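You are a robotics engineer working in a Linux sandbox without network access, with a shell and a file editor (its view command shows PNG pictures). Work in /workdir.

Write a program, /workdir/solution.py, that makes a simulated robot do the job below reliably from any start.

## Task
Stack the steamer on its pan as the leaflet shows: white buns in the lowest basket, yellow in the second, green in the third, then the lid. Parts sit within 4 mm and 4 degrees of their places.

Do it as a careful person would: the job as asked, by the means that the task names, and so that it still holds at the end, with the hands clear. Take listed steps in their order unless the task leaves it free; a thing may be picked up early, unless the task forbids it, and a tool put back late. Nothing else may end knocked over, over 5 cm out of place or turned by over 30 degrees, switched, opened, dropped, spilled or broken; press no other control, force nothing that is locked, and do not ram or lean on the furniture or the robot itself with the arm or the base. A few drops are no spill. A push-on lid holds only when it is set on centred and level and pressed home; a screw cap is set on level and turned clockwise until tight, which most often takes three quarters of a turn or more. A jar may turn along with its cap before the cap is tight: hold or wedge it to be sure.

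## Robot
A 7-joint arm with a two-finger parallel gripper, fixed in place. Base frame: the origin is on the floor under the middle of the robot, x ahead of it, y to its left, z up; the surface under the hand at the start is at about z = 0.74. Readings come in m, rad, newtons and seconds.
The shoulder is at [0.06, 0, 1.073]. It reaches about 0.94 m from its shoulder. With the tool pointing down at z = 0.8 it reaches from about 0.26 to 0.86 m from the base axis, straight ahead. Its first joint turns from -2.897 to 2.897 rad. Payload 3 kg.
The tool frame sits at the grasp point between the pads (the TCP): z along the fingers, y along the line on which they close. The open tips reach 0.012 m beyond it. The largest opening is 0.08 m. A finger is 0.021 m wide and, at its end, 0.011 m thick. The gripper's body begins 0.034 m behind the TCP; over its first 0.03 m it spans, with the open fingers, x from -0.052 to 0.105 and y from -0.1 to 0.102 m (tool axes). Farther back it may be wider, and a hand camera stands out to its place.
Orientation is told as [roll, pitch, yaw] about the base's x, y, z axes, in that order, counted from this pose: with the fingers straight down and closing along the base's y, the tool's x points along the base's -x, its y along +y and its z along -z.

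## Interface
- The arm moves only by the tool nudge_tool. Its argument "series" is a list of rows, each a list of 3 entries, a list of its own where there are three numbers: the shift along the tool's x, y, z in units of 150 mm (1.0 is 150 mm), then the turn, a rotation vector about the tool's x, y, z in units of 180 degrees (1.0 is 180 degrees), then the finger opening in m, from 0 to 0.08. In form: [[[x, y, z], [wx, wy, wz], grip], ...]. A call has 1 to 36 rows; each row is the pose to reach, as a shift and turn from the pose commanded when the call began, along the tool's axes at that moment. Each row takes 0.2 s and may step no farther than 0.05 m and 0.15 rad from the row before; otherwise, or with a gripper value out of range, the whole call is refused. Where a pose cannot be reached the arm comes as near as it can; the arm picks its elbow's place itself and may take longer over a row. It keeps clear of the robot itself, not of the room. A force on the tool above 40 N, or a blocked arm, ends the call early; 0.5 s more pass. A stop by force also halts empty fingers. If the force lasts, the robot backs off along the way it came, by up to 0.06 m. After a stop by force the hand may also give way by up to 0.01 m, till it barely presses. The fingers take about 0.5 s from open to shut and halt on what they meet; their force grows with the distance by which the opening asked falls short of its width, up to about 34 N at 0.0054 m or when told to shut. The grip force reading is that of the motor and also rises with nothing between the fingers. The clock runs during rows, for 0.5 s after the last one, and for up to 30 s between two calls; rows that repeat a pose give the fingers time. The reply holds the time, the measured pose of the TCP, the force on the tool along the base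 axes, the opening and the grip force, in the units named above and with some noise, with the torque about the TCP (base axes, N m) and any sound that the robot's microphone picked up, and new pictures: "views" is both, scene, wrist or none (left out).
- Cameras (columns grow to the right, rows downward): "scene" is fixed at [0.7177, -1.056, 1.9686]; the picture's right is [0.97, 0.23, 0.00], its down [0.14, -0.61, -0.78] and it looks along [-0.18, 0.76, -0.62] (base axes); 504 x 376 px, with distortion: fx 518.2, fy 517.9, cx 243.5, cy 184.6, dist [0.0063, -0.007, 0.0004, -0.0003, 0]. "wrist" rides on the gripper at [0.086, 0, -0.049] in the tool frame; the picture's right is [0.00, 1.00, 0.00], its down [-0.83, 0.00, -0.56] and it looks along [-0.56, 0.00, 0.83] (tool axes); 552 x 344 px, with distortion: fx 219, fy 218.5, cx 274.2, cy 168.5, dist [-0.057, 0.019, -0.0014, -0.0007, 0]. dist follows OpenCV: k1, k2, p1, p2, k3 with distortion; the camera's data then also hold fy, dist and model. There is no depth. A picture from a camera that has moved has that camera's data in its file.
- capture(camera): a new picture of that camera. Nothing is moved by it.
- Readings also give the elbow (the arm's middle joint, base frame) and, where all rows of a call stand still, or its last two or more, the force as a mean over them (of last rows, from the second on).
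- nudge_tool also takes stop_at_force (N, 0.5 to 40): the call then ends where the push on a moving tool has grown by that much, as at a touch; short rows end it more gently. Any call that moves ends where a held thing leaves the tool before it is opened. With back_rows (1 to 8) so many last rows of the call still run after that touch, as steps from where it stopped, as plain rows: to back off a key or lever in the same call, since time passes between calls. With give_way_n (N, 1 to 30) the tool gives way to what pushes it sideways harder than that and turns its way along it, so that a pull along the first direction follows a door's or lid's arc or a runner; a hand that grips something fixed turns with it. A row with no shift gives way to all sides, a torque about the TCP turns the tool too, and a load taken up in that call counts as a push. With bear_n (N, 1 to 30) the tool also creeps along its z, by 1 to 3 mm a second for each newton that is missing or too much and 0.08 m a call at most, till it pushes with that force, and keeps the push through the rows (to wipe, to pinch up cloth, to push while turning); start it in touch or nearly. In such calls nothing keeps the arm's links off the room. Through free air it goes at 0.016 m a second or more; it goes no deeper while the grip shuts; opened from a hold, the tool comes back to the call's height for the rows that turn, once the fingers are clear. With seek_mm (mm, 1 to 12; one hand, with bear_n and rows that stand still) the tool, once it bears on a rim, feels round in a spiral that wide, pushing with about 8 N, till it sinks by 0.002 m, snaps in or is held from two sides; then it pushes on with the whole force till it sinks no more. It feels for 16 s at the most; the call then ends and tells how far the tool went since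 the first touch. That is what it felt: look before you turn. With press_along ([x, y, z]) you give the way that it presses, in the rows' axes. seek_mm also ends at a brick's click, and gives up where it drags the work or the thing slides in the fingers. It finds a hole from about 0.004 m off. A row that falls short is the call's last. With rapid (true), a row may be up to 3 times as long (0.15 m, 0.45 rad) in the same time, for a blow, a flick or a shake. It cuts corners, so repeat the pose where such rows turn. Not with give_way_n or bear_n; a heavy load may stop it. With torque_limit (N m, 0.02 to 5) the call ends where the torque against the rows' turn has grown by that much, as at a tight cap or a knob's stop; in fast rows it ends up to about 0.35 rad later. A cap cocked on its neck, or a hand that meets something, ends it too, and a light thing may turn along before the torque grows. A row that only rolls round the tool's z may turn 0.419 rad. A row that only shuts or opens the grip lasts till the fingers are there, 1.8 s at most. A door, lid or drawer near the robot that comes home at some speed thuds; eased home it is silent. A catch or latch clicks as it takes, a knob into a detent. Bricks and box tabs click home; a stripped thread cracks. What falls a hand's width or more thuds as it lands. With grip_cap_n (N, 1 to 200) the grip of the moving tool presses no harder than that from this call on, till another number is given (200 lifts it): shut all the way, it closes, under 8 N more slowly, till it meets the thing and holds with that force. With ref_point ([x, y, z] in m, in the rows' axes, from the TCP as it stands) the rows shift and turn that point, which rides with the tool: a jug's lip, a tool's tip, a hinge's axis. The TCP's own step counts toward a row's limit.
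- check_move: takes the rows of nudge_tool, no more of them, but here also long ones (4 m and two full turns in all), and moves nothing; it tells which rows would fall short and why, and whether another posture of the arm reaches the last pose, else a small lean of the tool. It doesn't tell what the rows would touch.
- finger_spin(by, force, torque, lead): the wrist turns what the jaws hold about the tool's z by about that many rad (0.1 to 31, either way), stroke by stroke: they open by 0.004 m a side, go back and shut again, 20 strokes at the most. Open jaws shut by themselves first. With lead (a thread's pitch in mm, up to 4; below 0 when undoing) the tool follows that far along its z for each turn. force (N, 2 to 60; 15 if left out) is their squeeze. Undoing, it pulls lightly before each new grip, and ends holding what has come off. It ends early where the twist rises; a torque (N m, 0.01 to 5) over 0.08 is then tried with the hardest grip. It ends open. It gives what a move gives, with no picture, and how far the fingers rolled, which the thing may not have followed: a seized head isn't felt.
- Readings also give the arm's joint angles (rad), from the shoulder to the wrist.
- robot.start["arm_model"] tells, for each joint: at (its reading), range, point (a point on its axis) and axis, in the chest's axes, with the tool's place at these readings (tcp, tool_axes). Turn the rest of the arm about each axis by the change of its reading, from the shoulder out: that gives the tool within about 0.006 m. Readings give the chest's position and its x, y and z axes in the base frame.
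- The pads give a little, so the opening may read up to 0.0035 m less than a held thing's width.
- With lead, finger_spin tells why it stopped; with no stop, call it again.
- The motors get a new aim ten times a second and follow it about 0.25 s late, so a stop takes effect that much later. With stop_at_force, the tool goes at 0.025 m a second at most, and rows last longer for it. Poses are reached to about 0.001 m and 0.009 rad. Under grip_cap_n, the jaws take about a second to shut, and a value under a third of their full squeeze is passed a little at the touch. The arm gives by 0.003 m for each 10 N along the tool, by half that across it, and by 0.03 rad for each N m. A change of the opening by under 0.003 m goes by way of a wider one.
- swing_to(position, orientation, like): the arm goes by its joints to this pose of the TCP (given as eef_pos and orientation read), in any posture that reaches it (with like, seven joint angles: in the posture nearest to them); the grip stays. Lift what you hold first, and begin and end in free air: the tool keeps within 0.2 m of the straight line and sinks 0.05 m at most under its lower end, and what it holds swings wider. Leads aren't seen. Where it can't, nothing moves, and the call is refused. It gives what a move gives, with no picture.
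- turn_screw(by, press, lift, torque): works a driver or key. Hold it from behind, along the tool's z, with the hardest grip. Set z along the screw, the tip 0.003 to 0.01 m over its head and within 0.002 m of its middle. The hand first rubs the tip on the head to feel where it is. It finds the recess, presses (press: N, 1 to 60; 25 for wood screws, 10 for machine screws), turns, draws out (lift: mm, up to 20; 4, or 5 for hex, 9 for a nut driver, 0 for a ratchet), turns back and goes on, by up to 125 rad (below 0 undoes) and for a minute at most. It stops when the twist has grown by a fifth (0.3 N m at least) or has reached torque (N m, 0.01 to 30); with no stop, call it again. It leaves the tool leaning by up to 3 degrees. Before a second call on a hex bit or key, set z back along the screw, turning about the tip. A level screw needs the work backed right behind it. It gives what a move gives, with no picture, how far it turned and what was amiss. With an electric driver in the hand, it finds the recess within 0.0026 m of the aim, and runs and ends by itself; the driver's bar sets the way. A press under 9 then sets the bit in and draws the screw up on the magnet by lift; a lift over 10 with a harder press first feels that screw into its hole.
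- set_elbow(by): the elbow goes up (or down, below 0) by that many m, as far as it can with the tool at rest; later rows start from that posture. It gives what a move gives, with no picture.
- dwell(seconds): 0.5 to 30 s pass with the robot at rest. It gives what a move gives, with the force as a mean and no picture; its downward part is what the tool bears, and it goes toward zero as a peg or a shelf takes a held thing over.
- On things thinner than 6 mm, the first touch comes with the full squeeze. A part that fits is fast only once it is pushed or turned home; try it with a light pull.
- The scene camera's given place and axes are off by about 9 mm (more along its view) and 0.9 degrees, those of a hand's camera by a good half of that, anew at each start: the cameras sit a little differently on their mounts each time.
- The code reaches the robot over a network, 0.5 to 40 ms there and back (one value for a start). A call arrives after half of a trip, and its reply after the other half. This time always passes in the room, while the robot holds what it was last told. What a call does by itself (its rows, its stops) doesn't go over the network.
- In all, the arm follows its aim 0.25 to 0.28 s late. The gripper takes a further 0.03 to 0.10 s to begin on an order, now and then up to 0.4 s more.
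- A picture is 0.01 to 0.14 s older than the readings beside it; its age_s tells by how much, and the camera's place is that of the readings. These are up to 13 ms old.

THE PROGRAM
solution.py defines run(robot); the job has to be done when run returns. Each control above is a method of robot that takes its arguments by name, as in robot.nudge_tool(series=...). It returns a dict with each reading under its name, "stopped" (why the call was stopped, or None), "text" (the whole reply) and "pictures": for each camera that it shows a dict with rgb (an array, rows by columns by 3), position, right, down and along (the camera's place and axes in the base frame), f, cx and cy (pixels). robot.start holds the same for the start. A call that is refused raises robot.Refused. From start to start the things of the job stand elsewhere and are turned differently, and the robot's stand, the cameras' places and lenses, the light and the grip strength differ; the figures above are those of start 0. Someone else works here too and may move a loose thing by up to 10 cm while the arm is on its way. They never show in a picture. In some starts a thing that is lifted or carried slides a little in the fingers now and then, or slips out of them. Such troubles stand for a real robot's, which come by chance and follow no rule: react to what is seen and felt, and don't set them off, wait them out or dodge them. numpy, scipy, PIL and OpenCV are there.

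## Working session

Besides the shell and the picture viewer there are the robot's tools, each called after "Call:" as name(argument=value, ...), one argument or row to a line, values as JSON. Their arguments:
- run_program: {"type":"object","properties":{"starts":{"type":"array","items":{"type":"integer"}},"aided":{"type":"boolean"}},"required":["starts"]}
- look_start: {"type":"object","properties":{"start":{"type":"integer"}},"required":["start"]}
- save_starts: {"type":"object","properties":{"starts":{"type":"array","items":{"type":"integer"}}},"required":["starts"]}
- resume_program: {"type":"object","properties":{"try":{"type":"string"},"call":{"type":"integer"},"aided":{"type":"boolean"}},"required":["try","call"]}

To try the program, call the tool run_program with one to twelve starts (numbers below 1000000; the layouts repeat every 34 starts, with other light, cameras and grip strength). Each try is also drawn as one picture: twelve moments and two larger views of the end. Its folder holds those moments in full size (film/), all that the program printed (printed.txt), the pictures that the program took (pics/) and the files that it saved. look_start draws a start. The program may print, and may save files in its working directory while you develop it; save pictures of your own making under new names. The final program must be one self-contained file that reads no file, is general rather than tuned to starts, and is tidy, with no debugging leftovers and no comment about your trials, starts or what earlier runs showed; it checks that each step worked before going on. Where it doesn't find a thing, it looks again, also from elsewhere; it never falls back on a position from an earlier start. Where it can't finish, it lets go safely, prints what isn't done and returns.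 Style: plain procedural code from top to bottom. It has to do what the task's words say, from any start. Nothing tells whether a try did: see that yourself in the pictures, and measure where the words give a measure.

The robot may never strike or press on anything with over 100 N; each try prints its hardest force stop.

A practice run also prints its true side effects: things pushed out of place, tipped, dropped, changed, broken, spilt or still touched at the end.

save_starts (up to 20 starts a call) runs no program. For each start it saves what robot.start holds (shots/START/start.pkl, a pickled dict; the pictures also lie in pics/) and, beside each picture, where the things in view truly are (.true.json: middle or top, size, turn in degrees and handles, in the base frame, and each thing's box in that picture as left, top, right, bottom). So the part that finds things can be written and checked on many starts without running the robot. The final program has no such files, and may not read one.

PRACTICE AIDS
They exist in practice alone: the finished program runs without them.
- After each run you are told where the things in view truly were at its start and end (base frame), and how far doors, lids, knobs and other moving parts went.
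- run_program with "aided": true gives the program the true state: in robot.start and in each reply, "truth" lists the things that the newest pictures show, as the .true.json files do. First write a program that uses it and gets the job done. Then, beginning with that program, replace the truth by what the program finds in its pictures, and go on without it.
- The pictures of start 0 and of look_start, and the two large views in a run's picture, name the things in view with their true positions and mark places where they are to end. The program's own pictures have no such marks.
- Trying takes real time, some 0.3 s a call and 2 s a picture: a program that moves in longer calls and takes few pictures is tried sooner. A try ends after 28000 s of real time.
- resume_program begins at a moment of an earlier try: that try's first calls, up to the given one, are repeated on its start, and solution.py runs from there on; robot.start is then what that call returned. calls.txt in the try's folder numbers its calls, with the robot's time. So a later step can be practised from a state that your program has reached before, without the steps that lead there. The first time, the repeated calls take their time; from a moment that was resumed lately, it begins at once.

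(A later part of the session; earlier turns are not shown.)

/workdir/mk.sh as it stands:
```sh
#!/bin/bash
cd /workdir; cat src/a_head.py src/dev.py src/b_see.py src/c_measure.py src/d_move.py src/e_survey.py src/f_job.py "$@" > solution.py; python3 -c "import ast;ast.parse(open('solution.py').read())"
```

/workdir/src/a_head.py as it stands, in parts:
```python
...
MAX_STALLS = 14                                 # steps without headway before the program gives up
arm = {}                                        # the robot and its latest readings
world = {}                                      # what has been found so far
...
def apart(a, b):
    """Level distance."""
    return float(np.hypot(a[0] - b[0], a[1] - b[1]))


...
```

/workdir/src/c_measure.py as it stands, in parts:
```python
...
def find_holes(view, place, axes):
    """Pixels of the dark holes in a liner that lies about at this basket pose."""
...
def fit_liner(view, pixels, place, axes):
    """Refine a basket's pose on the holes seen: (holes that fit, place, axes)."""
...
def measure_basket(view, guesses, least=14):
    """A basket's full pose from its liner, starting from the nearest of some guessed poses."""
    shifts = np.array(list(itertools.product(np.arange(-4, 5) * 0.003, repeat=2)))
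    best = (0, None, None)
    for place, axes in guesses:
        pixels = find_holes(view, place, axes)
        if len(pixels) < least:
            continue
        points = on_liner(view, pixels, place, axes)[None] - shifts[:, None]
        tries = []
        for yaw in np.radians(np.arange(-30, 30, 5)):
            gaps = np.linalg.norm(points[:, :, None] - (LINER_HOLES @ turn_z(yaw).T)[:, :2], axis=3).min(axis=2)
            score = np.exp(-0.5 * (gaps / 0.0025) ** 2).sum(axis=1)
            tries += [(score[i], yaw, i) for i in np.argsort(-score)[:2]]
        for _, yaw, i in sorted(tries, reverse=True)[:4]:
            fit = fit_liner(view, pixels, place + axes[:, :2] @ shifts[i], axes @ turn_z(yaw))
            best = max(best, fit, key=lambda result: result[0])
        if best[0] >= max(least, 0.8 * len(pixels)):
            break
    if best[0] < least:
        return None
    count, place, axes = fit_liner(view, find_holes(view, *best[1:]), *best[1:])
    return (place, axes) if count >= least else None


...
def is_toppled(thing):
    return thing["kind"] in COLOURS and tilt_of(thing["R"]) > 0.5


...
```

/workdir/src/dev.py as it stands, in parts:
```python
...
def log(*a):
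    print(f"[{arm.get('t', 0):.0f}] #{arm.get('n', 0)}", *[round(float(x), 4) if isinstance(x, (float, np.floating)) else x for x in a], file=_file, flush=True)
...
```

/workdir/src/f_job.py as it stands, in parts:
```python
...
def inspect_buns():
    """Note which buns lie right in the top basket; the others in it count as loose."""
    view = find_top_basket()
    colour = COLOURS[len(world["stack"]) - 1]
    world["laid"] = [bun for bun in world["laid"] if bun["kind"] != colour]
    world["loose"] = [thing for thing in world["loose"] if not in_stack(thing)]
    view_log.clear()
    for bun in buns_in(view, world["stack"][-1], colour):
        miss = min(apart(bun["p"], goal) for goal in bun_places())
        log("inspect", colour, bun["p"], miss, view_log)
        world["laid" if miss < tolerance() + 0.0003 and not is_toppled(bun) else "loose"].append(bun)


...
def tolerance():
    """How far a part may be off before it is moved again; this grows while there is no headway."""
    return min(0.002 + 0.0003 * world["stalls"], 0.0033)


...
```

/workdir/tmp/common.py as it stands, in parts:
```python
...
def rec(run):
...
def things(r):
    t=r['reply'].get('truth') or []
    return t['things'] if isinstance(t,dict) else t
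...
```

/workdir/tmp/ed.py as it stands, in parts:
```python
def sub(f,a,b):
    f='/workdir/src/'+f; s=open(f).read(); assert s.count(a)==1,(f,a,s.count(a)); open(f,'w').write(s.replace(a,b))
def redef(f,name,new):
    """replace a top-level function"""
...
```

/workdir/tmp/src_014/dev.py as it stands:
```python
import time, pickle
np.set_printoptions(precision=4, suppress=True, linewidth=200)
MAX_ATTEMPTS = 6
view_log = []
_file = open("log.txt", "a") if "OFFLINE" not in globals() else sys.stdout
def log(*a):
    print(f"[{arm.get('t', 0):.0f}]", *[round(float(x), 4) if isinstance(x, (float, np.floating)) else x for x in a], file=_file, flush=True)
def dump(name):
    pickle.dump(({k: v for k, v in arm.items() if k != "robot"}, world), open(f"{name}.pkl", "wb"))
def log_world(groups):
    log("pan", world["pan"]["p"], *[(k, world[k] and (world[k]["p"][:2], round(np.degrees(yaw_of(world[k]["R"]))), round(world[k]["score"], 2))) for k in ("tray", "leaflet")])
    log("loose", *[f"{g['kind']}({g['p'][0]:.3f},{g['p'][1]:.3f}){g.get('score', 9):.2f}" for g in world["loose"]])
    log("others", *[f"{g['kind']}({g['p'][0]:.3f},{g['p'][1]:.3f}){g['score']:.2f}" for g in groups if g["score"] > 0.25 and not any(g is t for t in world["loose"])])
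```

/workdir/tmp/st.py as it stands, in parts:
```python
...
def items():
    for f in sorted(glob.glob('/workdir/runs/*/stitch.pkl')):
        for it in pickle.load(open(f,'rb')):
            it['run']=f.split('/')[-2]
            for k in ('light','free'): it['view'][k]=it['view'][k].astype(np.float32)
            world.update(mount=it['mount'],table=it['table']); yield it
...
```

```bash
cd /workdir && sed -n 331,620p src/f_job.py
```

```text
    room = np.minimum(gap_to(spots + 0.006 * UP, obstacles(), within=0.2) - radius, 0.08)
    cost = [0.3 * apart(spot, arm["p"]) + abs(apart(spot, arm["shoulder"]) - 0.56) for spot in spots] - 4 * room
    chosen = []
    for i in np.argsort(cost):
        if room[i] > 0.008 and all(apart(spots[i], other) > 0.05 for other in chosen + world["blocked"]):
            chosen.append(spots[i])
    return chosen


def put_aside():
    """Set the held thing down on the table, where it is easy to take again; a toppled bun as upright as can be."""
    held = arm["held"]
    kind, poses = held["kind"], [np.eye(3)]
    if held["toppled"]:
        poses += [tool_axes(0, lean) @ held["R"] for lean in np.arange(-0.7, 1.0, 0.1)]
    best = (np.inf, None, None)
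    for spot in free_spots(BUN_R if kind in COLOURS else RIM_R):
        later = 0
        if kind in COLOURS:
            later = 2 * min(upright_at(spot + 0.02 * UP, OPEN, obstacles(levels=COLOURS.index(kind) + 1))[0], 10)
        for pose in poses:
            turns = all_turns(36, pose)
            places = np.array([resting(spot, axes) if held["toppled"] else spot for axes in turns])
            cost, i = choose_turn(places, turns)
            best = min(best, (cost + later + 5 * tilt_of(pose), places[i], turns[i]), key=lambda option: option[0])
        if best[0] < 2.5:
            break
    if best[1] is None:
        raise Trouble(f"there is no free spot for the {name_of(kind)}")
    log("aside", best[0], best[1], np.degrees(tilt_of(best[2])))
    world["blocked"].append(best[1])
    thing = put(*best[1:])
    world["blocked"].pop()
    if kind in COLOURS:
        thing.update(p=np.r_[middle_of(thing)[:2], world["table"]], R=np.eye(3))
    world["loose"].append(thing)


# ---------------------------------------------------------------- the job

def tolerance():
    """How far a part may be off before it is moved again; this grows while there is no headway."""
    return min(0.002 + 0.0003 * world["stalls"], 0.0033)


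def next_kind():
    """The kind of part that the leaflet asks for next."""
    level = len(world["stack"])
    if level and still_needed(COLOURS[level - 1]):
        return COLOURS[level - 1]
    return "basket" if level < 3 else "lid"


def next_seat():
    """Where the underside of the next basket, or of the lid, belongs."""
    return np.r_[stack_middle()[:2], world["table"] + PAN_SEAT + BASKET_SEAT * len(world["stack"])]


def basket_turns():
    return all_turns(2, world["pan"]["R"] @ turn_z(np.pi / 2))


def clear_shadow():
    """Move buns that lie in a loose basket, or that would be hard to reach behind the taller stack."""
    level = len(world["stack"])
    for bun in [thing for thing in world["loose"] if thing["kind"] in COLOURS]:
        def cost_at(levels):
            used_up = COLOURS[level:min(levels, COLOURS.index(bun["kind"]))]
            gone = [thing for thing in world["loose"] if thing["kind"] in used_up]
            return choose_grip(bun, obstacles(bun, *gone, levels=levels))[0]

        costs = [cost_at(levels) for levels in range(level, COLOURS.index(bun["kind"]) + 2)]
        last_chance = costs[-1] > costs[0] + 2.5 and min(costs[1:]) > costs[0] + 0.3
        if last_chance or support_at(bun["p"]) > world["table"] + TRAY_FLOOR:
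            log("shadow", np.array(costs))
            take(bun)
            put_aside()


def make_room(thing):
    """If the fingers have hardly any room round a thing, move the neighbour that is in their way."""
    def effort(part, *gone):
        return choose_grip(part, obstacles(part, *gone))[0]

    now = effort(thing)
    if now < 6:
        return
    in_sight = world["loose"] + [bun for bun in world["laid"] if bun["kind"] == thing["kind"]]
    for other in sorted(without(in_sight, thing), key=lambda other: apart(other["p"], thing["p"]))[:4]:
        if max(effort(thing, other), effort(other)) < now - 4:
            log("room", other["kind"], other["p"], now)
            if other["kind"] == "basket":
                find_basket(other)
            take(other)
            put_aside()
            return


def take_off(thing):
    """Move a basket or lid that lies wrongly on the stack to the table, and check the buns under it."""
    take(thing)
    put_aside()
    if world["stack"]:
        inspect_buns()


def add_basket():
    if not world["stack"]:
        find_pan()
    clear_shadow()
    basket = min(loose("basket"), key=lambda thing: apart(thing["p"], world["pan"]["p"]))
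    turn_known = find_basket(basket)
    make_room(basket)
    if not turn_known:
        take(basket)
        put_aside()
        return
    seat, turns = next_seat(), basket_turns()
    take(basket, (seat, turns[0], 2))
    basket = put(seat, turns[choose_turn(seat, turns)[1]])
    world["loose"].append(basket)
    view = look_at(seat + LINER_H * UP, 0.15, (0.42, 0.2, 0.0))
    pose = measure_basket(view, guesses_round(seat, basket["R"]))
    if pose is None:
        raise Trouble("the basket is not on the stack")
    basket.update(p=pose[0], R=pose[1])
    log("placed basket", pose[0] - seat, np.degrees(tilt_of(pose[1])))
    if apart(pose[0], seat) < 0.005 and abs(pose[0][2] - seat[2]) < 0.0025 and tilt_of(pose[1]) < np.radians(2):
        basket.update(p=np.r_[pose[0][:2], seat[2]], R=turn_z(yaw_of(pose[1])))
        world["stack"].append(world["loose"].pop())
    else:
        take_off(basket)


def top_is_askew():
    top = world["stack"][-1]
    twist = wrap(yaw_of(top["R"] @ basket_turns()[0].T), np.pi)
    return max(apart(top["p"], world["pan"]["p"]), 0.05 * abs(twist)) > tolerance()


def centre_top():
    """Slide the top basket, with what is in it, onto the pan's axis."""
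    top = world["stack"][-1]
    log("centring", top["p"] - world["pan"]["p"])
    axes = max(basket_turns(), key=lambda axes: np.trace(axes.T @ top["R"]))
    grip(top)
    glide(*held_at(np.r_[world["pan"]["p"][:2], top["p"][2]], axes), step=0.001, force=8)
    release()
    top["R"] = axes
    inspect_buns()


def add_bun(colour):
    top = world["stack"][-1]["p"]
    bun = min(loose(colour), key=lambda thing: apart(thing["p"], top))
    make_room(bun)
    others = [thing for thing in world["laid"] + without(world["loose"], bun) if thing["kind"] == colour and in_stack(thing)]
    free = [goal for goal in bun_places() if all(apart(goal, other["p"]) > 0.03 for other in others)]
    goal = min(free, key=lambda place: apart(place, bun["p"])) if in_stack(bun) else free[0]
    take(bun, (goal, world["pan"]["R"], 36))
    turns = all_turns(180)
    cost, best = choose_turn(goal, turns)
    log("put cost", cost)
    if np.isfinite(cost):
        world["laid"].append(put(goal, turns[best]))
        inspect_buns()
    else:
        put_aside()


def knob_height(lid):
    """How far the lid's knob stands above where it should, felt with the fingertips."""
    knob = lid["p"] + (KNOB_H + 0.012) * UP
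    pose = upright_at(knob + 0.01 * UP, 0, obstacles())[1]
    travel(knob + 0.025 * UP, pose)
    set_grip(0.004)
    creep(knob + 0.008 * UP, pose, step=0.003, force=3)
    glide(knob - 0.006 * UP, pose, step=0.001, force=2)
    height = arm["p"][2] - knob[2]
    rise(0.04)
    set_grip(OPEN)
    return height


def add_lid():
    lid = loose("lid")[0]
    find_lid(lid)
    make_room(lid)
    seat, turns = next_seat(), all_turns(4, world["pan"]["R"])
    take(lid, (seat, turns[0], 4))
    lid = put(seat, turns[choose_turn(seat, turns)[1]])
    world["loose"].append(lid)
    find_lid(lid)
    twist, height = wrap(yaw_of(lid["R"] @ turns[0].T), np.pi / 2), knob_height(lid)
    log("placed lid", lid["p"] - seat, np.degrees(twist), height)
    if max(apart(lid["p"], world["pan"]["p"]) - 0.0005, 0.05 * abs(twist), height) < tolerance():
        world["laid"].append(world["loose"].pop())
    else:
        lid["p"] = lid["p"] + max(height, 0) * UP
        take_off(lid)


def next_step():
    kind = next_kind()
    if world["stack"] and top_is_askew():
        centre_top()
    elif kind == "basket":
        add_basket()
    elif kind == "lid":
        add_lid()
    else:
        add_bun(kind)


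def free_hand():
    """After a trouble: get clear, and set down whatever is still held."""
    if arm["held"]:
        put_aside()
    else:
        rise(0.07 if arm["p"][2] < world["table"] + 0.3 else 0.0, step=0.006)
        set_grip(OPEN)


def recover():
    """After a trouble: free the hand and see what is on the stack."""
    free_hand()
    if world["pan"] is None or "R" not in world["pan"]:
        return
    stray = None if next_kind() in COLOURS else find_stray()
    world["loose"] = [thing for thing in world["loose"] if thing["kind"] in COLOURS or not in_stack(thing)]
    if stray:
        world["loose"].append(stray)
        take_off(stray)
    elif world["stack"]:
        inspect_buns()


def withdraw():
    """End with an empty hand, well above the work; what is still held is set down on what lies under it."""
    with contextlib.suppress(Trouble, arm["robot"].Refused):
        free_hand()
    with contextlib.suppress(Trouble, arm["robot"].Refused):
        if arm["held"]:
            glide(np.r_[arm["p"][:2], world["table"]], arm["R"], step=0.004, force=3)
            release()
    with contextlib.suppress(Trouble, arm["robot"].Refused):
        view_from(azimuth_of(arm["p"]), 0.49)


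def run(robot):
    robot = Recorder(robot)  # dev
    arm.update(robot=robot, grip=OPEN, held=None, failed=[])
    take_reading(robot.start)
    arm["aim"] = (arm["p"], arm["R"])
    arm["shoulder"] = np.array(robot.start["chest position"]) + robot.start["arm_model"]["point"][0]
    world.update(mount=np.zeros(6), table=0.74, pan=None, tray=None, leaflet=None,
                 loose=[], stack=[], laid=[], area=[], missed=[], blocked=[], stalls=0)
    most, troubles, surveyed = 0, 0, False
    if "RESUME" in globals(): most, troubles, surveyed = RESUME()  # dev
    while still_needed("lid") and world["stalls"] < MAX_STALLS:
        try:
            if not surveyed:
                if troubles:
                    recover()
                survey(offset=np.radians((0, 8, -8)[troubles % 3]))
                surveyed = True
            next_step()
        except (Trouble, robot.Refused) as trouble:
            print(f"Looking again: {trouble}.")
            log("TROUBLE", trouble); dump(f"trouble{troubles}")
            troubles, surveyed = troubles + 1, False
        count = len(world["stack"]) + len(world["laid"])
        world["stalls"] += 1
        if count > most:
            most, world["stalls"], world["blocked"], arm["failed"] = count, 0, [], []
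    withdraw()
    missing = [f"{still_needed(kind)} {name_of(kind)}(s)" for kind in KINDS if still_needed(kind)]
    print(f"Not done. Not in place: {', '.join(missing)}." if missing else "The steamer is stacked.")
```

```bash
cd /workdir && cat tmp/ed.py | head -30 && python3 - <<'EOF'
import sys; sys.path.insert(0,'tmp')
from ed import *
redef('f_job.py','tolerance','''def near_enough(miss):
    """Whether a part may stay where it is; each near miss since the last headway allows a little more."""
    fine = miss < min(0.002 + 0.0003 * world["near misses"], 0.0031)
    world["near misses"] += not fine and miss < 0.004
    return fine
''')
sub('f_job.py','''world["laid" if miss < tolerance() + 0.0003 and not is_toppled(bun) else "loose"].append(bun)''','''world["laid" if not is_toppled(bun) and near_enough(miss - 0.0003) else "loose"].append(bun)''')
sub('f_job.py','''    return max(apart(top["p"], world["pan"]["p"]), 0.05 * abs(twist)) > tolerance()''','''    return not near_enough(max(apart(top["p"], world["pan"]["p"]), 0.05 * abs(twist)))''')
sub('f_job.py','''    if max(apart(lid["p"], world["pan"]["p"]) - 0.0005, 0.05 * abs(twist), height) < tolerance():''','''    if near_enough(max(apart(lid["p"], world["pan"]["p"]) - 0.0005, 0.05 * abs(twist), height)):''')
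sub('f_job.py','''missed=[], blocked=[], stalls=0)
    most, troubles, surveyed = 0, 0, False''','''missed=[], blocked=[], near_misses=0)
    most, stalls, troubles, surveyed = 0, 0, 0, False''')
sub('f_job.py','''world["stalls"] < MAX_STALLS''','''stalls < MAX_STALLS''')
sub('f_job.py','''        world["stalls"] += 1
        if count > most:
            most, world["stalls"], world["blocked"], arm["failed"] = count, 0, [], []''','''        stalls += 1
        if count > most:
            most, stalls, world["near_misses"], world["blocked"], arm["failed"] = count, 0, 0, [], []''')
s=open('src/f_job.py').read().replace('"near misses"','"near_misses"'); open('src/f_job.py','w').write(s)
sub('c_measure.py','''    count, place, axes = fit_liner(view, find_holes(view, *best[1:]), *best[1:])
''','''    pixels = find_holes(view, *best[1:])
    count, place, axes = fit_liner(view, pixels, *best[1:])
    log("liner", sys._getframe(1).f_code.co_name, count, len(pixels))
''')
EOF
grep -n "stalls\|near_" src/*.py | cut -c1-170; ./mk.sh; python3 tmp/lint.py; ls runs | tail -8; cat tmp/acc.py | head -40
```

```text
def sub(f,a,b):
    f='/workdir/src/'+f; s=open(f).read(); assert s.count(a)==1,(f,a,s.count(a)); open(f,'w').write(s.replace(a,b))
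def redef(f,name,new):
    """replace a top-level function"""
    import re
    f='/workdir/src/'+f; s=open(f).read(); a=s.index(f'def {name}(')
    m=re.search(r'\n\n\n(?=\S)|\n\n(?=# ---)|\Z',s[a:]); b=a+m.start()
    tail=s[b:] if s[b:] else '\n'
    if not new.strip(): tail=tail.lstrip('\n')
    open(f,'w').write(s[:a]+new.strip('\n')+tail)
src/f_job.py:113:        world["laid" if not is_toppled(bun) and near_enough(miss - 0.0003) else "loose"].append(bun)
src/f_job.py:371:def near_enough(miss):
src/f_job.py:373:    fine = miss < min(0.002 + 0.0003 * world["near_misses"], 0.0031)
src/f_job.py:374:    world["near_misses"] += not fine and miss < 0.004
src/f_job.py:470:    return not near_enough(max(apart(top["p"], world["pan"]["p"]), 0.05 * abs(twist)))
src/f_job.py:528:    if near_enough(max(apart(lid["p"], world["pan"]["p"]) - 0.0005, 0.05 * abs(twist), height)):
src/f_job.py:589:                 loose=[], stack=[], laid=[], area=[], missed=[], blocked=[], near_misses=0)
src/f_job.py:590:    most, stalls, troubles, surveyed = 0, 0, 0, False
src/f_job.py:592:    while still_needed("lid") and stalls < MAX_STALLS:
src/f_job.py:605:        stalls += 1
src/f_job.py:607:            most, stalls, world["near_misses"], world["blocked"], arm["failed"] = count, 0, 0, [], []
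undefined RESUME in run
unused ['copy', 'run', 'time']
041_start155
041_start159
041_start160
041_start161
041_start69
041_start70
041_start97
042_start160
"""last true poses of the parts of each try against their places"""
exec(open('/workdir/tmp/common.py').read())
for run in sorted(d.split('/')[-1] for p in sys.argv[1:] for d in glob.glob(f'/workdir/runs/{p}*')):
    R=rec(run); pan=None; last={}; pan0=None
    for r in R:
        for t in things(r):
            c=np.array(t['centre'])
            if t['name']=='steamer pan': pan=t; pan0=pan0 or t
    if pan is None: continue
    P=np.array(pan['centre']); ax=turn_z(np.radians(pan['yaw']+90)); ax=ax if ax[:,0]@P>0 else ax@turn_z(np.pi)
    for r in R:
        for t in things(r):
            c=np.array(t['centre']); lv=round((c[2]-.828)/.044)
            if apart(c,P)<.06 and abs(c[2]-.828-.044*lv)<.004 and lv>=0:
                if t['name'].endswith('bun'):
                    G=P+circle(BUN_RING,0,3)@ax.T; i=int(np.argmin([apart(c,g) for g in G])); last[lv,'bun',i]=(t['name'][0],round(1000*apart(c,G[i]),1),t.get('tilt',0),r['n'])
                elif 'basket' in t['name']: last[lv,'b',0]=('B',round(1000*apart(c,P),1),round(wrap(t['yaw']-pan['yaw'],180)),r['n'])
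                elif 'lid' in t['name']: last[lv,'l',0]=('L',round(1000*apart(c,P),1),round(wrap(t['yaw']-pan['yaw'],90)),r['n'])
    print(run,'pan moved',round(1000*apart(P,pan0['centre']),1),' '.join(f"{v[0]}{v[1]}"+(f"/{v[2]}" if v[2] else '') for k,v in sorted(last.items())))
```

Call:
run_program(
  starts=[197,198,199,200,201,202,203,204,225,205],
  aided=true,
)

```text
start 197: the program ran to its end; ended at 770 s after 461 calls; force stops 0; side effects: none; picture: runs/043_start197/film.png
truly, at the start (base frame, m): steamer pan middle [0.23, 0.4, 0.775], turned 0.0 degrees; steamer basket middle [0.022, 0.378, 0.766], turned -3.0 degrees; white bun middle [0.453, 0.297, 0.756], turned 162.0 degrees; white bun middle [0.438, 0.525, 0.76], turned -10.0 degrees; white bun middle [0.627, 0.533, 0.756], turned 19.0 degrees; steamer basket middle [-0.269, 0.48, 0.766], turned 133.0 degrees; yellow bun middle [0.647, 0.416, 0.756], turned 116.0 degrees; yellow bun middle [0.569, 0.692, 0.756], turned 148.0 degrees; yellow bun middle [0.46, 0.674, 0.756], turned -43.0 degrees; steamer basket middle [0.038, 0.584, 0.766], turned 91.0 degrees; green bun middle [0.549, 0.363, 0.756], turned -94.0 degrees; green bun middle [0.369, 0.356, 0.756], turned 54.0 degrees; green bun middle [0.373, 0.671, 0.756], turned 86.0 degrees; woven lid middle [0.232, 0.625, 0.763], turned 6.0 degrees; bun tray middle [0.465, 0.5, 0.746], turned 0.0 degrees
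truly, at the end (base frame, m): steamer pan middle [0.23, 0.4, 0.775], turned 0.0 degrees; steamer basket middle [0.229, 0.4, 0.828], turned 0.0 degrees; steamer basket middle [0.229, 0.401, 0.916], turned 0.0 degrees; steamer basket middle [0.229, 0.401, 0.872], turned 0.0 degrees; woven lid middle [0.23, 0.401, 0.957], turned 0.0 degrees
The steamer is stacked.

start 198: the program ran to its end; ended at 1218 s after 754 calls; force stops 0; side effects: none; picture: runs/043_start198/film.png
truly, at the start (base frame, m): steamer pan middle [0.35, 0.447, 0.775], turned -44.0 degrees; steamer basket middle [0.169, 0.553, 0.766], turned -48.0 degrees; white bun middle [0.437, 0.225, 0.756], turned 75.0 degrees; white bun middle [0.719, 0.234, 0.756], turned 108.0 degrees; white bun middle [0.642, 0.509, 0.756], turned 118.0 degrees; steamer basket middle [0.037, 0.799, 0.766], turned 29.0 degrees; yellow bun middle [0.566, 0.098, 0.756], turned 90.0 degrees; yellow bun middle [0.631, 0.347, 0.76], turned -29.0 degrees; yellow bun middle [0.591, 0.416, 0.76], turned -171.0 degrees; steamer basket middle [0.28, 0.715, 0.766], turned 45.0 degrees; green bun middle [0.535, 0.279, 0.76], turned -98.0 degrees; green bun middle [0.385, 0.283, 0.756], turned -141.0 degrees; green bun middle [0.751, 0.406, 0.756], turned 167.0 degrees; woven lid middle [0.498, 0.591, 0.763], turned -47.0 degrees; bun tray middle [0.576, 0.343, 0.746], turned -45.0 degrees
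truly, at the end (base frame, m): steamer pan middle [0.35, 0.447, 0.775], turned -44.0 degrees; steamer basket middle [0.351, 0.447, 0.828], turned -44.0 degrees; steamer basket middle [0.349, 0.447, 0.916], turned -44.0 degrees; steamer basket middle [0.35, 0.447, 0.872], turned -44.0 degrees; green bun middle [0.951, 0.279, 0.756], turned -140.0 degrees; woven lid middle [0.498, 0.591, 0.763], turned -47.0 degrees
truly, parts that move: light switch rocker turns from -7 (shut) to 7 (open) degrees: -7 at the start, -7 to -7 on the way, -7 at the end
Looking again: the yellow bun slipped out.
Looking again: the green bun is not where it was.
Looking again: the green bun slipped out.
Looking again: the fingers have no room round the green bun.
Looking again: the fingers have no room round the green bun.
Looking again: the fingers have no room round the green bun.
Looking again: the fingers have no room round the green bun.
Looking again: the fingers have no room round the green bun.
Looking again: the fingers have no room round the green bun.
Looking again: the fingers have no room round the green bun.
Looking again: the fingers have no room round the green bun.
Looking again: the fingers have no room round the green bun.
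Looking again: the fingers have no room round the green bun.
Looking again: the fingers have no room round the green bun.
Looking again: the fingers have no room round the green bun.
Not done. Not in place: 1 lid(s), 1 green bun(s).

start 199: the program ran to its end; ended at 714 s after 415 calls; force stops 0; side effects: none; picture: runs/043_start199/film.png
truly, at the start (base frame, m): steamer pan middle [0.28, 0.425, 0.775], turned -45.0 degrees; steamer basket middle [0.111, 0.529, 0.766], turned -39.0 degrees; white bun middle [0.422, 0.164, 0.756], turned -1.0 degrees; white bun middle [0.37, 0.238, 0.756], turned -113.0 degrees; white bun middle [0.568, 0.377, 0.76], turned -171.0 degrees; steamer basket middle [0.102, 0.851, 0.766], turned -36.0 degrees; yellow bun middle [0.448, 0.301, 0.76], turned 144.0 degrees; yellow bun middle [0.516, 0.124, 0.756], turned 34.0 degrees; yellow bun middle [0.62, 0.201, 0.756], turned 151.0 degrees; steamer basket middle [0.25, 0.698, 0.766], turned 60.0 degrees; green bun middle [0.506, 0.244, 0.76], turned -11.0 degrees; green bun middle [0.49, 0.443, 0.76], turned -21.0 degrees; green bun middle [0.601, 0.472, 0.756], turned -53.0 degrees; woven lid middle [0.428, 0.584, 0.763], turned -55.0 degrees
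truly, at the end (base frame, m): steamer pan middle [0.28, 0.425, 0.775], turned -45.0 degrees; steamer basket middle [0.28, 0.426, 0.828], turned -45.0 degrees; steamer basket middle [0.28, 0.425, 0.916], turned -45.0 degrees; steamer basket middle [0.281, 0.425, 0.872], turned -45.0 degrees; woven lid middle [0.28, 0.425, 0.957], turned -45.0 degrees
truly, parts that move: light switch rocker turns from -7 (shut) to 7 (open) degrees: -7 at the start, -7 to -7 on the way, -7 at the end
The steamer is stacked.

start 200: the program ran to its end; ended at 759 s after 447 calls; force stops 0; side effects: none; picture: runs/043_start200/film.png
truly, at the start (base frame, m): steamer pan middle [0.419, 0.36, 0.775], turned -43.0 degrees; steamer basket middle [0.259, 0.488, 0.766], turned -51.0 degrees; white bun middle [0.588, 0.213, 0.76], turned 118.0 degrees; white bun middle [0.675, 0.2, 0.76], turned -51.0 degrees; white bun middle [0.738, 0.402, 0.756], turned 18.0 degrees; steamer basket middle [0.138, 0.708, 0.766], turned 63.0 degrees; yellow bun middle [0.449, 0.188, 0.756], turned -149.0 degrees; yellow bun middle [0.806, 0.186, 0.756], turned 38.0 degrees; yellow bun middle [0.647, 0.371, 0.76], turned 72.0 degrees; steamer basket middle [0.384, 0.65, 0.766], turned 51.0 degrees; green bun middle [0.522, 0.144, 0.756], turned -78.0 degrees; green bun middle [0.598, 0.322, 0.76], turned 39.0 degrees; green bun middle [0.807, 0.306, 0.756], turned -121.0 degrees; woven lid middle [0.566, 0.511, 0.763], turned -40.0 degrees; bun tray middle [0.647, 0.272, 0.746], turned -45.0 degrees
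truly, at the end (base frame, m): steamer pan middle [0.419, 0.36, 0.775], turned -43.0 degrees; steamer basket middle [0.419, 0.361, 0.828], turned -43.0 degrees; steamer basket middle [0.42, 0.361, 0.916], turned -43.0 degrees; steamer basket middle [0.419, 0.361, 0.872], turned -43.0 degrees; woven lid middle [0.419, 0.361, 0.957], turned -43.0 degrees
Looking again: the white bun is not where it was.
The steamer is stacked.

start 201: the program ran to its end; ended at 866 s after 526 calls; force stops 0; side effects: none; picture: runs/043_start201/film.png
truly, at the start (base frame, m): steamer pan middle [0.552, 0.085, 0.775], turned -45.0 degrees; steamer basket middle [0.396, 0.199, 0.766], turned -49.0 degrees; white bun middle [0.676, -0.018, 0.76], turned 158.0 degrees; white bun middle [0.803, 0.016, 0.76], turned 16.0 degrees; white bun middle [0.911, 0.111, 0.756], turned 61.0 degrees; steamer basket middle [0.305, 0.466, 0.766], turned 151.0 degrees; yellow bun middle [0.705, -0.166, 0.756], turned 101.0 degrees; yellow bun middle [0.937, -0.116, 0.756], turned -63.0 degrees; yellow bun middle [0.893, 0.001, 0.76], turned -42.0 degrees; steamer basket middle [0.56, 0.365, 0.766], turned 37.0 degrees; green bun middle [0.809, -0.239, 0.756], turned 79.0 degrees; green bun middle [0.601, -0.079, 0.756], turned 10.0 degrees; green bun middle [0.826, 0.177, 0.756], turned -173.0 degrees; woven lid middle [0.706, 0.237, 0.763], turned -45.0 degrees
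truly, at the end (base frame, m): steamer pan middle [0.552, 0.085, 0.775], turned -45.0 degrees; steamer basket middle [0.551, 0.085, 0.828], turned -45.0 degrees; steamer basket middle [0.551, 0.085, 0.916], turned 135.0 degrees; steamer basket middle [0.551, 0.086, 0.872], turned -45.0 degrees; woven lid middle [0.551, 0.085, 0.957], turned -45.0 degrees
Looking again: the basket is not where it was.
The steamer is stacked.

start 202: the program ran to its end; ended at 750 s after 440 calls; force stops 0; side effects: none; picture: runs/043_start202/film.png
truly, at the start (base frame, m): steamer pan middle [0.235, 0.401, 0.775], turned -180.0 degrees; steamer basket middle [0.044, 0.348, 0.766], turned 1.0 degrees; white bun middle [0.395, 0.43, 0.76], turned 0.0 degrees; white bun middle [0.489, 0.483, 0.76], turned -137.0 degrees; white bun middle [0.647, 0.634, 0.756], turned -114.0 degrees; steamer basket middle [-0.178, 0.475, 0.766], turned 14.0 degrees; yellow bun middle [0.508, 0.341, 0.756], turned 88.0 degrees; yellow bun middle [0.359, 0.3, 0.756], turned -95.0 degrees; yellow bun middle [0.382, 0.661, 0.756], turned -76.0 degrees; steamer basket middle [0.034, 0.553, 0.766], turned 87.0 degrees; green bun middle [0.635, 0.303, 0.756], turned -102.0 degrees; green bun middle [0.382, 0.508, 0.76], turned 112.0 degrees; green bun middle [0.489, 0.711, 0.756], turned -61.0 degrees; woven lid middle [0.229, 0.616, 0.763], turned -6.0 degrees
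truly, at the end (base frame, m): steamer pan middle [0.235, 0.401, 0.775], turned -180.0 degrees; steamer basket middle [0.235, 0.402, 0.828], turned 1.0 degrees; steamer basket middle [0.235, 0.403, 0.916], turned 0.0 degrees; steamer basket middle [0.234, 0.402, 0.872], turned 0.0 degrees; woven lid middle [0.235, 0.402, 0.957], turned 0.0 degrees
The steamer is stacked.

start 203: the program ran to its end; ended at 714 s after 419 calls; force stops 0; side effects: none; picture: runs/043_start203/film.png
truly, at the start (base frame, m): steamer pan middle [0.342, 0.414, 0.775], turned -48.0 degrees; steamer basket middle [0.178, 0.553, 0.766], turned -53.0 degrees; white bun middle [0.477, 0.343, 0.76], turned -45.0 degrees; white bun middle [0.629, 0.282, 0.76], turned -127.0 degrees; white bun middle [0.672, 0.471, 0.756], turned -46.0 degrees; steamer basket middle [0.084, 0.803, 0.766], turned 134.0 degrees; yellow bun middle [0.527, 0.293, 0.76], turned -28.0 degrees; yellow bun middle [0.389, 0.257, 0.756], turned -49.0 degrees; yellow bun middle [0.622, 0.555, 0.756], turned 39.0 degrees; steamer basket middle [0.33, 0.737, 0.766], turned 29.0 degrees; green bun middle [0.47, 0.204, 0.756], turned -131.0 degrees; green bun middle [0.784, 0.423, 0.756], turned -88.0 degrees; green bun middle [0.559, 0.411, 0.76], turned -166.0 degrees; woven lid middle [0.476, 0.576, 0.763], turned -47.0 degrees; bun tray middle [0.576, 0.343, 0.746], turned -45.0 degrees
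truly, at the end (base frame, m): steamer pan middle [0.342, 0.414, 0.775], turned -48.0 degrees; steamer basket middle [0.341, 0.414, 0.828], turned -48.0 degrees; steamer basket middle [0.341, 0.415, 0.916], turned 133.0 degrees; steamer basket middle [0.341, 0.414, 0.872], turned -47.0 degrees; woven lid middle [0.342, 0.414, 0.957], turned -47.0 degrees
The steamer is stacked.

start 204: the program ran to its end; ended at 685 s after 404 calls; force stops 0; side effects: none; picture: runs/043_start204/film.png
truly, at the start (base frame, m): steamer pan middle [0.269, 0.346, 0.775], turned -43.0 degrees; steamer basket middle [0.116, 0.466, 0.766], turned -42.0 degrees; white bun middle [0.324, 0.183, 0.756], turned -174.0 degrees; white bun middle [0.506, 0.272, 0.76], turned 5.0 degrees; white bun middle [0.719, 0.27, 0.756], turned 92.0 degrees; steamer basket middle [0.036, 0.808, 0.766], turned 87.0 degrees; yellow bun middle [0.456, 0.223, 0.76], turned -28.0 degrees; yellow bun middle [0.595, 0.245, 0.76], turned 63.0 degrees; yellow bun middle [0.506, 0.371, 0.76], turned 72.0 degrees; steamer basket middle [0.235, 0.651, 0.766], turned 57.0 degrees; green bun middle [0.541, 0.075, 0.756], turned -87.0 degrees; green bun middle [0.574, 0.435, 0.756], turned 57.0 degrees; green bun middle [0.656, 0.359, 0.756], turned -66.0 degrees; woven lid middle [0.447, 0.506, 0.763], turned -44.0 degrees
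truly, at the end (base frame, m): steamer pan middle [0.269, 0.346, 0.775], turned -43.0 degrees; steamer basket middle [0.269, 0.347, 0.828], turned -43.0 degrees; steamer basket middle [0.268, 0.347, 0.916], turned 137.0 degrees; steamer basket middle [0.269, 0.346, 0.872], turned -43.0 degrees; woven lid middle [0.269, 0.346, 0.957], turned -43.0 degrees
truly, parts that move: light switch rocker turns from -7 (shut) to 7 (open) degrees: -7 at the start, -7 to -7 on the way, -7 at the end
The steamer is stacked.

start 225: the program ran to its end; ended at 795 s after 478 calls; force stops 0; side effects: none; picture: runs/043_start225/film.png
truly, at the start (base frame, m): steamer pan middle [0.339, 0.368, 0.775], turned -45.0 degrees; steamer basket middle [0.168, 0.487, 0.766], turned -50.0 degrees; white bun middle [0.389, 0.244, 0.756], turned -138.0 degrees; white bun middle [0.631, 0.243, 0.76], turned -33.0 degrees; white bun middle [0.735, 0.362, 0.756], turned -57.0 degrees; steamer basket middle [0.12, 0.768, 0.766], turned 22.0 degrees; yellow bun middle [0.526, 0.225, 0.76], turned -27.0 degrees; yellow bun middle [0.421, 0.147, 0.756], turned 163.0 degrees; yellow bun middle [0.574, 0.374, 0.76], turned 73.0 degrees; steamer basket middle [0.335, 0.647, 0.766], turned 26.0 degrees; green bun middle [0.653, 0.121, 0.756], turned -144.0 degrees; green bun middle [0.533, 0.078, 0.756], turned 13.0 degrees; green bun middle [0.773, 0.23, 0.756], turned -118.0 degrees; woven lid middle [0.515, 0.512, 0.763], turned -45.0 degrees
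truly, at the end (base frame, m): steamer pan middle [0.339, 0.368, 0.775], turned -45.0 degrees; steamer basket middle [0.339, 0.367, 0.828], turned -45.0 degrees; steamer basket middle [0.339, 0.367, 0.916], turned -45.0 degrees; steamer basket middle [0.34, 0.368, 0.872], turned -45.0 degrees; woven lid middle [0.339, 0.368, 0.957], turned -45.0 degrees
Looking again: the basket is not where it was.
The steamer is stacked.

start 205: the program ran to its end; ended at 758 s after 456 calls; force stops 0; side effects: none; picture: runs/043_start205/film.png
truly, at the start (base frame, m): steamer pan middle [0.379, -0.245, 0.775], turned -95.0 degrees; steamer basket middle [0.425, -0.037, 0.766], turned -85.0 degrees; white bun middle [0.343, -0.398, 0.756], turned 121.0 degrees; white bun middle [0.582, -0.429, 0.76], turned -156.0 degrees; white bun middle [0.644, -0.632, 0.756], turned -87.0 degrees; steamer basket middle [0.481, 0.218, 0.766], turned -132.0 degrees; yellow bun middle [0.43, -0.465, 0.76], turned -73.0 degrees; yellow bun middle [0.326, -0.618, 0.756], turned -60.0 degrees; yellow bun middle [0.69, -0.529, 0.756], turned 85.0 degrees; steamer basket middle [0.618, -0.027, 0.766], turned 93.0 degrees; green bun middle [0.339, -0.526, 0.756], turned -105.0 degrees; green bun middle [0.45, -0.386, 0.76], turned -96.0 degrees; green bun middle [0.667, -0.372, 0.756], turned -123.0 degrees; woven lid middle [0.611, -0.243, 0.763], turned -89.0 degrees; bun tray middle [0.5, -0.465, 0.746], turned -90.0 degrees
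truly, at the end (base frame, m): steamer pan middle [0.379, -0.245, 0.775], turned -95.0 degrees; steamer basket middle [0.379, -0.245, 0.828], turned -95.0 degrees; steamer basket middle [0.379, -0.245, 0.916], turned 85.0 degrees; steamer basket middle [0.379, -0.245, 0.872], turned 85.0 degrees; woven lid middle [0.379, -0.245, 0.957], turned -95.0 degrees
The steamer is stacked.
```

```bash
cd /workdir && python3 tmp/acc.py 043 2>&1 | cut -c1-200; grep -v liner runs/043_start198/log.txt | awk -F'[][]' '$2>590 && $2<900' | cut -c1-170 | head -70
```

```text
043_start197 pan moved 0.0 B1.0 w0.5 w0.8 w0.7 B1.4 y0.5 y1.4 y1.4 B1.4 g0.5 g0.5 g1.3 B1.0 g1.1 g0.5 g0.7 L1.0 L0.0
043_start198 pan moved 0.0 B1.0 w0.7 w1.4 w0.9 B0.0 y1.0 y0.6 y0.9 B1.0 g0.4 g0.6 y0.1 B1.0 g1.3 g1.3
043_start199 pan moved 0.0 B1.0 w1.2 w2.3 w1.4 B1.0 y0.3 y1.3 y0.6 B0.0 g0.3 g0.6 g0.6 B1.4 g0.3 g0.6 g0.9 L0.0 L1.0
043_start200 pan moved 0.0 B1.0 w1.3 w0.9 w1.0 B1.0 y0.3 y1.0 y1.0 B1.4 g1.3 g1.8 g1.0 B1.0 g0.3 g1.0 g1.0 L1.0 L1.0
043_start201 pan moved 0.0 B1.0 w2.6 w0.9 w0.5 B1.4 y2.0 y0.9 y0.5 B1.0 g0.3 g0.9 g1.3 B1.4 g0.3 g0.9 g1.5 L1.0 L1.4
043_start202 pan moved 0.0 B1.0/1 w1.5 w1.6 w0.5 B1.4 y1.1 y1.3 y1.4 B2.0 g0.5 g1.4 g1.3 B1.4 g0.5 g0.5 g1.3 L1.0 L1.0
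043_start203 pan moved 0.0 B1.0 w2.2 w0.4 w0.5 B1.0/1 y1.2 y1.5 y0.7 B1.4/1 g0.6 g0.8 g0.7 B1.0/1 g1.3 g0.4 g0.7 L0.0/1 L1.4/1
043_start204 pan moved 0.0 B1.0 w0.3 w0.9 w1.0 B0.0 y1.7 y1.0 y0.7 B1.4 g0.3 g1.8 g2.0 B1.0 g0.3 g0.9 g0.7 L0.0 L0.0
043_start205 pan moved 0.0 B0.0 w0.7 w1.0 w0.1 B0.0 y0.4 y1.4 y0.1 B0.0 g0.9 g0.4 g0.1 B0.0 g0.7 g0.6 g0.1 L0.0 L0.0
043_start225 pan moved 0.0 B1.0 w0.8 w1.4 w0.6 B1.0 y1.1 y1.3 y1.7 B1.0 g1.2 g0.5 g0.6 B1.4 g0.8 g0.5 g0.9 L0.0 L1.0
[599] #357 inspect green [0.3755 0.4734 0.9005] 0.0003 [(0.97, 0.42), (0.0, 0.13, 0.0, 93, 135, 0.0, 65, 165)]
[599] #357 grip green 4.0902 [0.0052 0.003  0.022 ] -150.0 0.0 0.066
[610] #362 seen green [0.5356 0.2795 0.7441] moved [0.0009 0.0001 0.    ] [(1.0, 0.33)]
[617] #365 closed 0.0463 [ 0.0003 -0.0016 -0.0001]
[618] #367 gripped [-0.0007 -0.0014 -0.    ] 0.6905
[622] #369 put cost 1.6282
[634] #376 stopped stopped in row 6: the force on the tool changed by as much as was asked; the commanded pos [0.3198 0.4547 0.9224] [0.2, -0.9, -0.2] 2
[634] #376 touch [ 0. -0. -0.]
[643] #383 inspect green [0.3755 0.4729 0.9005] 0.0006 [(0.99, 0.54), (1.0, 0.54)]
[643] #383 inspect green [0.3144 0.4559 0.9005] 0.0001 [(0.99, 0.54), (1.0, 0.54)]
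[643] #383 grip green 4.4504 [ 0.0012 -0.007   0.0213] 100.0 5.7296 0.066
[652] #388 seen green [0.7513 0.4057 0.7401] moved [0.0026 0.0003 0.    ] [(1.0, 0.38)]
[652] #388 grip green 4.3995 [ 0.0012 -0.007   0.0213] 100.0 5.7296 0.066
[655] #391 TROUBLE the green bun is not where it was
[669] #397 inspect green [0.3145 0.4559 0.9005] 0.0002 [(0.96, 0.58), (0.99, 0.54), (0.0, 0.11, 0.0, 93, 60, 0.0, 122, 30)]
[669] #397 inspect green [0.3754 0.4729 0.9005] 0.0006 [(0.96, 0.58), (0.99, 0.54), (0.0, 0.11, 0.0, 93, 60, 0.0, 122, 30)]
[693] #419 pan [0.3505 0.4473 0.7401] ('tray', (array([0.5755, 0.3423]), 46, 0.95)) ('leaflet', (array([0.6105, 0.6373]), 45, 0.91))
[693] #419 loose lid(0.498,0.590)0.96 green(0.789,0.361)1.00
[693] #419 others white(-0.068,0.995)0.32
[693] #419 grip green 3.9224 [-0.007   0.0012  0.0213] -10.0 5.7296 0.066
[708] #422 seen green [0.7919 0.3618 0.7401] moved [0.0028 0.0007 0.    ] [(1.0, 0.4)]
[708] #422 grip green 3.8609 [-0.0071  0.      0.0213] -0.0 5.7296 0.066
[711] #425 seen green [0.7918 0.3616 0.7401] moved [-0.0001 -0.0002  0.    ] [(1.0, 0.4)]
[718] #428 closed 0.0456 [0.0006 0.0007 0.0012]
[719] #430 gripped [ 0.0002 -0.0007  0.    ] 0.9556
[723] #432 put cost 1.4189
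[724] #435 stopped the held thing left the tool; the commanded pose is now the measured one [0.7847 0.3617 0.9887] [1.2, 0.5, -0.4] None
[724] #435 TROUBLE the green bun slipped out
[734] #441 inspect green [0.3141 0.4556 0.9005] 0.0006 [(0.88, 0.45), (1.0, 0.49), (0.0, 0.14, 0.0, 93, 165, 0.0, 65, 165)]
[734] #441 inspect green [0.3751 0.4727 0.9005] 0.0007 [(0.88, 0.45), (1.0, 0.49), (0.0, 0.14, 0.0, 93, 165, 0.0, 65, 165)]
[761] #463 pan [0.3505 0.4473 0.7401] ('tray', (array([0.5755, 0.3423]), 44, 0.93)) ('leaflet', (array([0.6105, 0.6373]), 45, 0.9))
[761] #463 loose lid(0.496,0.590)0.97 green(0.954,0.280)1.00
[761] #463 others white(-0.072,0.993)0.41
[761] #463 TROUBLE the fingers have no room round the green bun
[782] #468 inspect green [0.3755 0.4733 0.9005] 0.0002 [(0.99, 0.4), (1.0, 0.51), (0.0, 0.21, 0.0, 93, 165, 0.0, 65, 135)]
[782] #468 inspect green [0.3144 0.4563 0.9005] 0.0003 [(0.99, 0.4), (1.0, 0.51), (0.0, 0.21, 0.0, 93, 165, 0.0, 65, 135)]
[803] #489 pan [0.3505 0.4473 0.7401] ('tray', (array([0.5755, 0.3423]), 44, 0.93)) ('leaflet', (array([0.6105, 0.6373]), 45, 0.9))
[803] #489 loose lid(0.496,0.589)0.98 green(0.955,0.280)1.00
[803] #489 others white(0.018,0.401)0.40 white(-0.166,0.590)0.39
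[803] #489 TROUBLE the fingers have no room round the green bun
[822] #494 inspect green [0.3754 0.4734 0.9005] 0.0001 [(0.96, 0.37), (0.99, 0.55), (0.0, 0.18, 0.0, 93, 120, 0.0, 65, 150)]
[822] #494 inspect green [0.3144 0.4564 0.9005] 0.0004 [(0.96, 0.37), (0.99, 0.55), (0.0, 0.18, 0.0, 93, 120, 0.0, 65, 150)]
[844] #515 pan [0.3505 0.4473 0.7401] ('tray', (array([0.5755, 0.3423]), 46, 0.94)) ('leaflet', (array([0.6105, 0.6373]), 45, 0.91))
[844] #515 loose lid(0.498,0.590)0.96 green(0.954,0.282)0.33
[844] #515 others white(-0.068,0.996)0.32
[844] #515 TROUBLE the fingers have no room round the green bun
[864] #520 inspect green [0.3754 0.4735 0.9005] 0.0001 [(1.0, 0.42), (0.99, 0.52), (0.0, 0.18, 0.0, 93, 120, 0.0, 65, 120)]
[864] #520 inspect green [0.3145 0.4566 0.9005] 0.0005 [(1.0, 0.42), (0.99, 0.52), (0.0, 0.18, 0.0, 93, 120, 0.0, 65, 120)]
[886] #541 pan [0.3505 0.4473 0.7401] ('tray', (array([0.5755, 0.3423]), 46, 0.93)) ('leaflet', (array([0.6105, 0.6373]), 45, 0.9))
[886] #541 loose lid(0.496,0.590)0.97 green(0.954,0.280)1.00
[886] #541 others white(-0.070,0.996)0.46
[886] #541 TROUBLE the fingers have no room round the green bun
```

```bash
cd /workdir && cat runs/043*/log.txt | grep liner | awk '{print $4, $5, $6}' | python3 -c "
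import sys,collections
d=collections.defaultdict(list)
for l in sys.stdin:
    n,c,p=l.split(); d[n].append((int(c),int(p)))
for n,v in d.items():
    print(n,len(v),'lowest counts',sorted(v)[:8],'lowest shares',sorted(v,key=lambda t:t[0]/max(t[1],1))[:6])
"; grep -h -B6 -A3 TROUBLE runs/043_start201/log.txt runs/043_start225/log.txt | cut -c1-160
```

```text
calibrate 61 lowest counts [(31, 31), (32, 32), (32, 32), (32, 32), (32, 32), (33, 33), (33, 33), (33, 33)] lowest shares [(33, 35), (33, 34), (33, 34), (34, 35), (37, 38), (37, 38)]
find_basket 30 lowest counts [(33, 33), (33, 33), (34, 34), (34, 34), (34, 34), (34, 34), (35, 35), (35, 35)] lowest shares [(36, 37), (36, 36), (33, 33), (34, 34), (36, 36), (36, 36)]
measure_again 30 lowest counts [(31, 31), (31, 31), (31, 31), (31, 31), (31, 31), (32, 32), (32, 32), (32, 32)] lowest shares [(31, 31), (32, 32), (33, 33), (32, 32), (34, 34), (35, 35)]
measure_held 30 lowest counts [(19, 19), (19, 19), (20, 20), (20, 20), (21, 21), (21, 22), (22, 22), (22, 22)] lowest shares [(24, 27), (27, 29), (21, 22), (22, 23), (22, 23), (22, 23)]
add_basket 30 lowest counts [(31, 31), (31, 31), (31, 31), (31, 31), (31, 31), (31, 31), (32, 32), (32, 32)] lowest shares [(32, 32), (34, 34), (32, 32), (31, 31), (32, 32), (32, 32)]
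find_top_basket 105 lowest counts [(8, 8), (8, 8), (8, 8), (8, 8), (8, 8), (8, 8), (8, 8), (8, 8)] lowest shares [(11, 15), (11, 14), (11, 12), (12, 13), (12, 13), (13, 14)]
[510] #302 stopped stopped in row 5: the force on the tool changed by as much as was asked; the commanded pos [0.5593 0.0584 0.8767] [-1.0, -0.1, -0.6] 2
[510] #302 touch [0.0001 0.0001 0.    ]
[519] #309 liner find_top_basket 8 8
[519] #309 inspect yellow [0.5763 0.111  0.8565] 0.0007 [(0.96, 0.49), (0.92, 0.51), (1.0, 0.54)]
[519] #309 inspect yellow [0.5155 0.0947 0.8565] 0.0005 [(0.96, 0.49), (0.92, 0.51), (1.0, 0.54)]
[519] #309 inspect yellow [0.5605 0.0497 0.8565] 0.0002 [(0.96, 0.49), (0.92, 0.51), (1.0, 0.54)]
[538] #317 TROUBLE the basket is not where it was
[548] #322 stray None
[552] #325 liner find_top_basket 8 8
[552] #325 inspect yellow [0.5762 0.1111 0.8565] 0.0008 [(0.97, 0.51), (0.92, 0.51), (1.0, 0.51)]
--
[26] #24 pan [0.3425 0.3681 0.74  ] ('tray', (array([0.58  , 0.2781]), 46, 0.94)) ('leaflet', (array([0.6475, 0.5431]), 46, 0.93))
[26] #24 loose basket(0.169,0.491)0.95 basket(0.339,0.648)0.87 basket(0.121,0.773)0.86 lid(0.517,0.516)0.98 green(0.657,0.123)1.00 green(0.537,0.079)1.00 green(
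[26] #24 others pan(0.342,0.368)0.70 white(-0.071,0.938)0.41 white(0.337,0.651)0.37 white(0.793,0.853)0.33 white(0.261,0.435)0.26 pan(0.158,0.728)0.25
[38] #28 liner calibrate 37 37
[42] #31 liner calibrate 37 37
[60] #44 TROUBLE the basket is not where it was
[90] #68 pan [0.3411 0.3771 0.74  ] ('tray', (array([0.5786, 0.2771]), 46, 0.93)) ('leaflet', (array([0.6461, 0.5471]), 45, 0.94))
[90] #68 loose basket(0.202,0.543)0.90 basket(0.337,0.652)0.90 basket(0.122,0.772)0.82 lid(0.517,0.516)0.97 green(0.657,0.123)1.00 green(0.536,0.079)1.00 green(
[90] #68 others pan(0.341,0.377)0.73 white(0.337,0.652)0.37 white(0.826,0.819)0.33 pan(0.235,0.506)0.33 pan(0.560,0.245)0.32 white(-0.074,0.937)0.30 white(0.425
```

```bash
cd /workdir && cat > tmp/slips.py <<'EOF'
exec(open('/workdir/tmp/common.py').read())
import re
skip=('029','030','033','037','038','040','041','042')
n=0
for d in sorted(glob.glob('/workdir/runs/0[2-9]*')):
    run=d.split('/')[-1]
    if run[:3] in skip or not os.path.exists(d+'/record.pkl'): continue
    try: R=rec(run)
    except Exception as e: continue
    if len(R)<200: continue
    n+=1
    L=open(d+'/log.txt').read().split('\n')
    for i,l in enumerate(L):
        m=re.match(r'\[(\d+)\] #(\d+) TROUBLE the (.*) slipped out',l)
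        if not m: continue
        k=int(m[2]); kind=m[3]
        rows=[r for r in R if r['n']<=k and r['name']!='capture']
        r=rows[-1]; p=np.array(r['reply']['eef_pos'])
        # where gripped
        g=[x for x in rows if x['name']=='nudge_tool' and 'grip_cap_n' in x['args']][-1]; gp=np.array(g['reply']['eef_pos'])
        nm={'lid':'woven lid','basket':'steamer basket'}.get(kind,kind)
        before=[np.array(t['centre']) for x in R if x['n']<=g['n'] and x['n']>g['n']-400 for t in things(x) if t['name']==nm]
        after=[(np.array(t['centre']),t.get('tilt',0)) for x in R if k+8<x['n']<k+34 for t in things(x) if t['name']==nm]
        new=[a for a in after if not before or min(apart(a[0],b) for b in before if apart(b,gp)>.09 or kind.endswith('bun') and apart(b,gp)>.02 or True)>0.004] or after
        a=min(new,key=lambda a:apart(a[0],p)) if new else None
        print(run,kind,r['by'][-3:-1],'dt %.1f'%(r['reply']['t']-g['reply']['t']),'h %.3f'%(p[2]-gp[2]),'lvl %.3f'%apart(p,gp),'| went',a and ('%.3f'%apart(a[0],p),'z%.3f'%a[0][2],a[1]))
print(n,'tries')
EOF
python3 tmp/slips.py 2>&1 | cut -c1-170 | head -70
```

```text
Traceback (most recent call last):
  File "/workdir/tmp/slips.py", line 7, in <module>
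    if run[:3] in skip or not os.path.exists(d+'/record.pkl'): continue
                              ^^
NameError: name 'os' is not defined. Did you forget to import 'os'?
```

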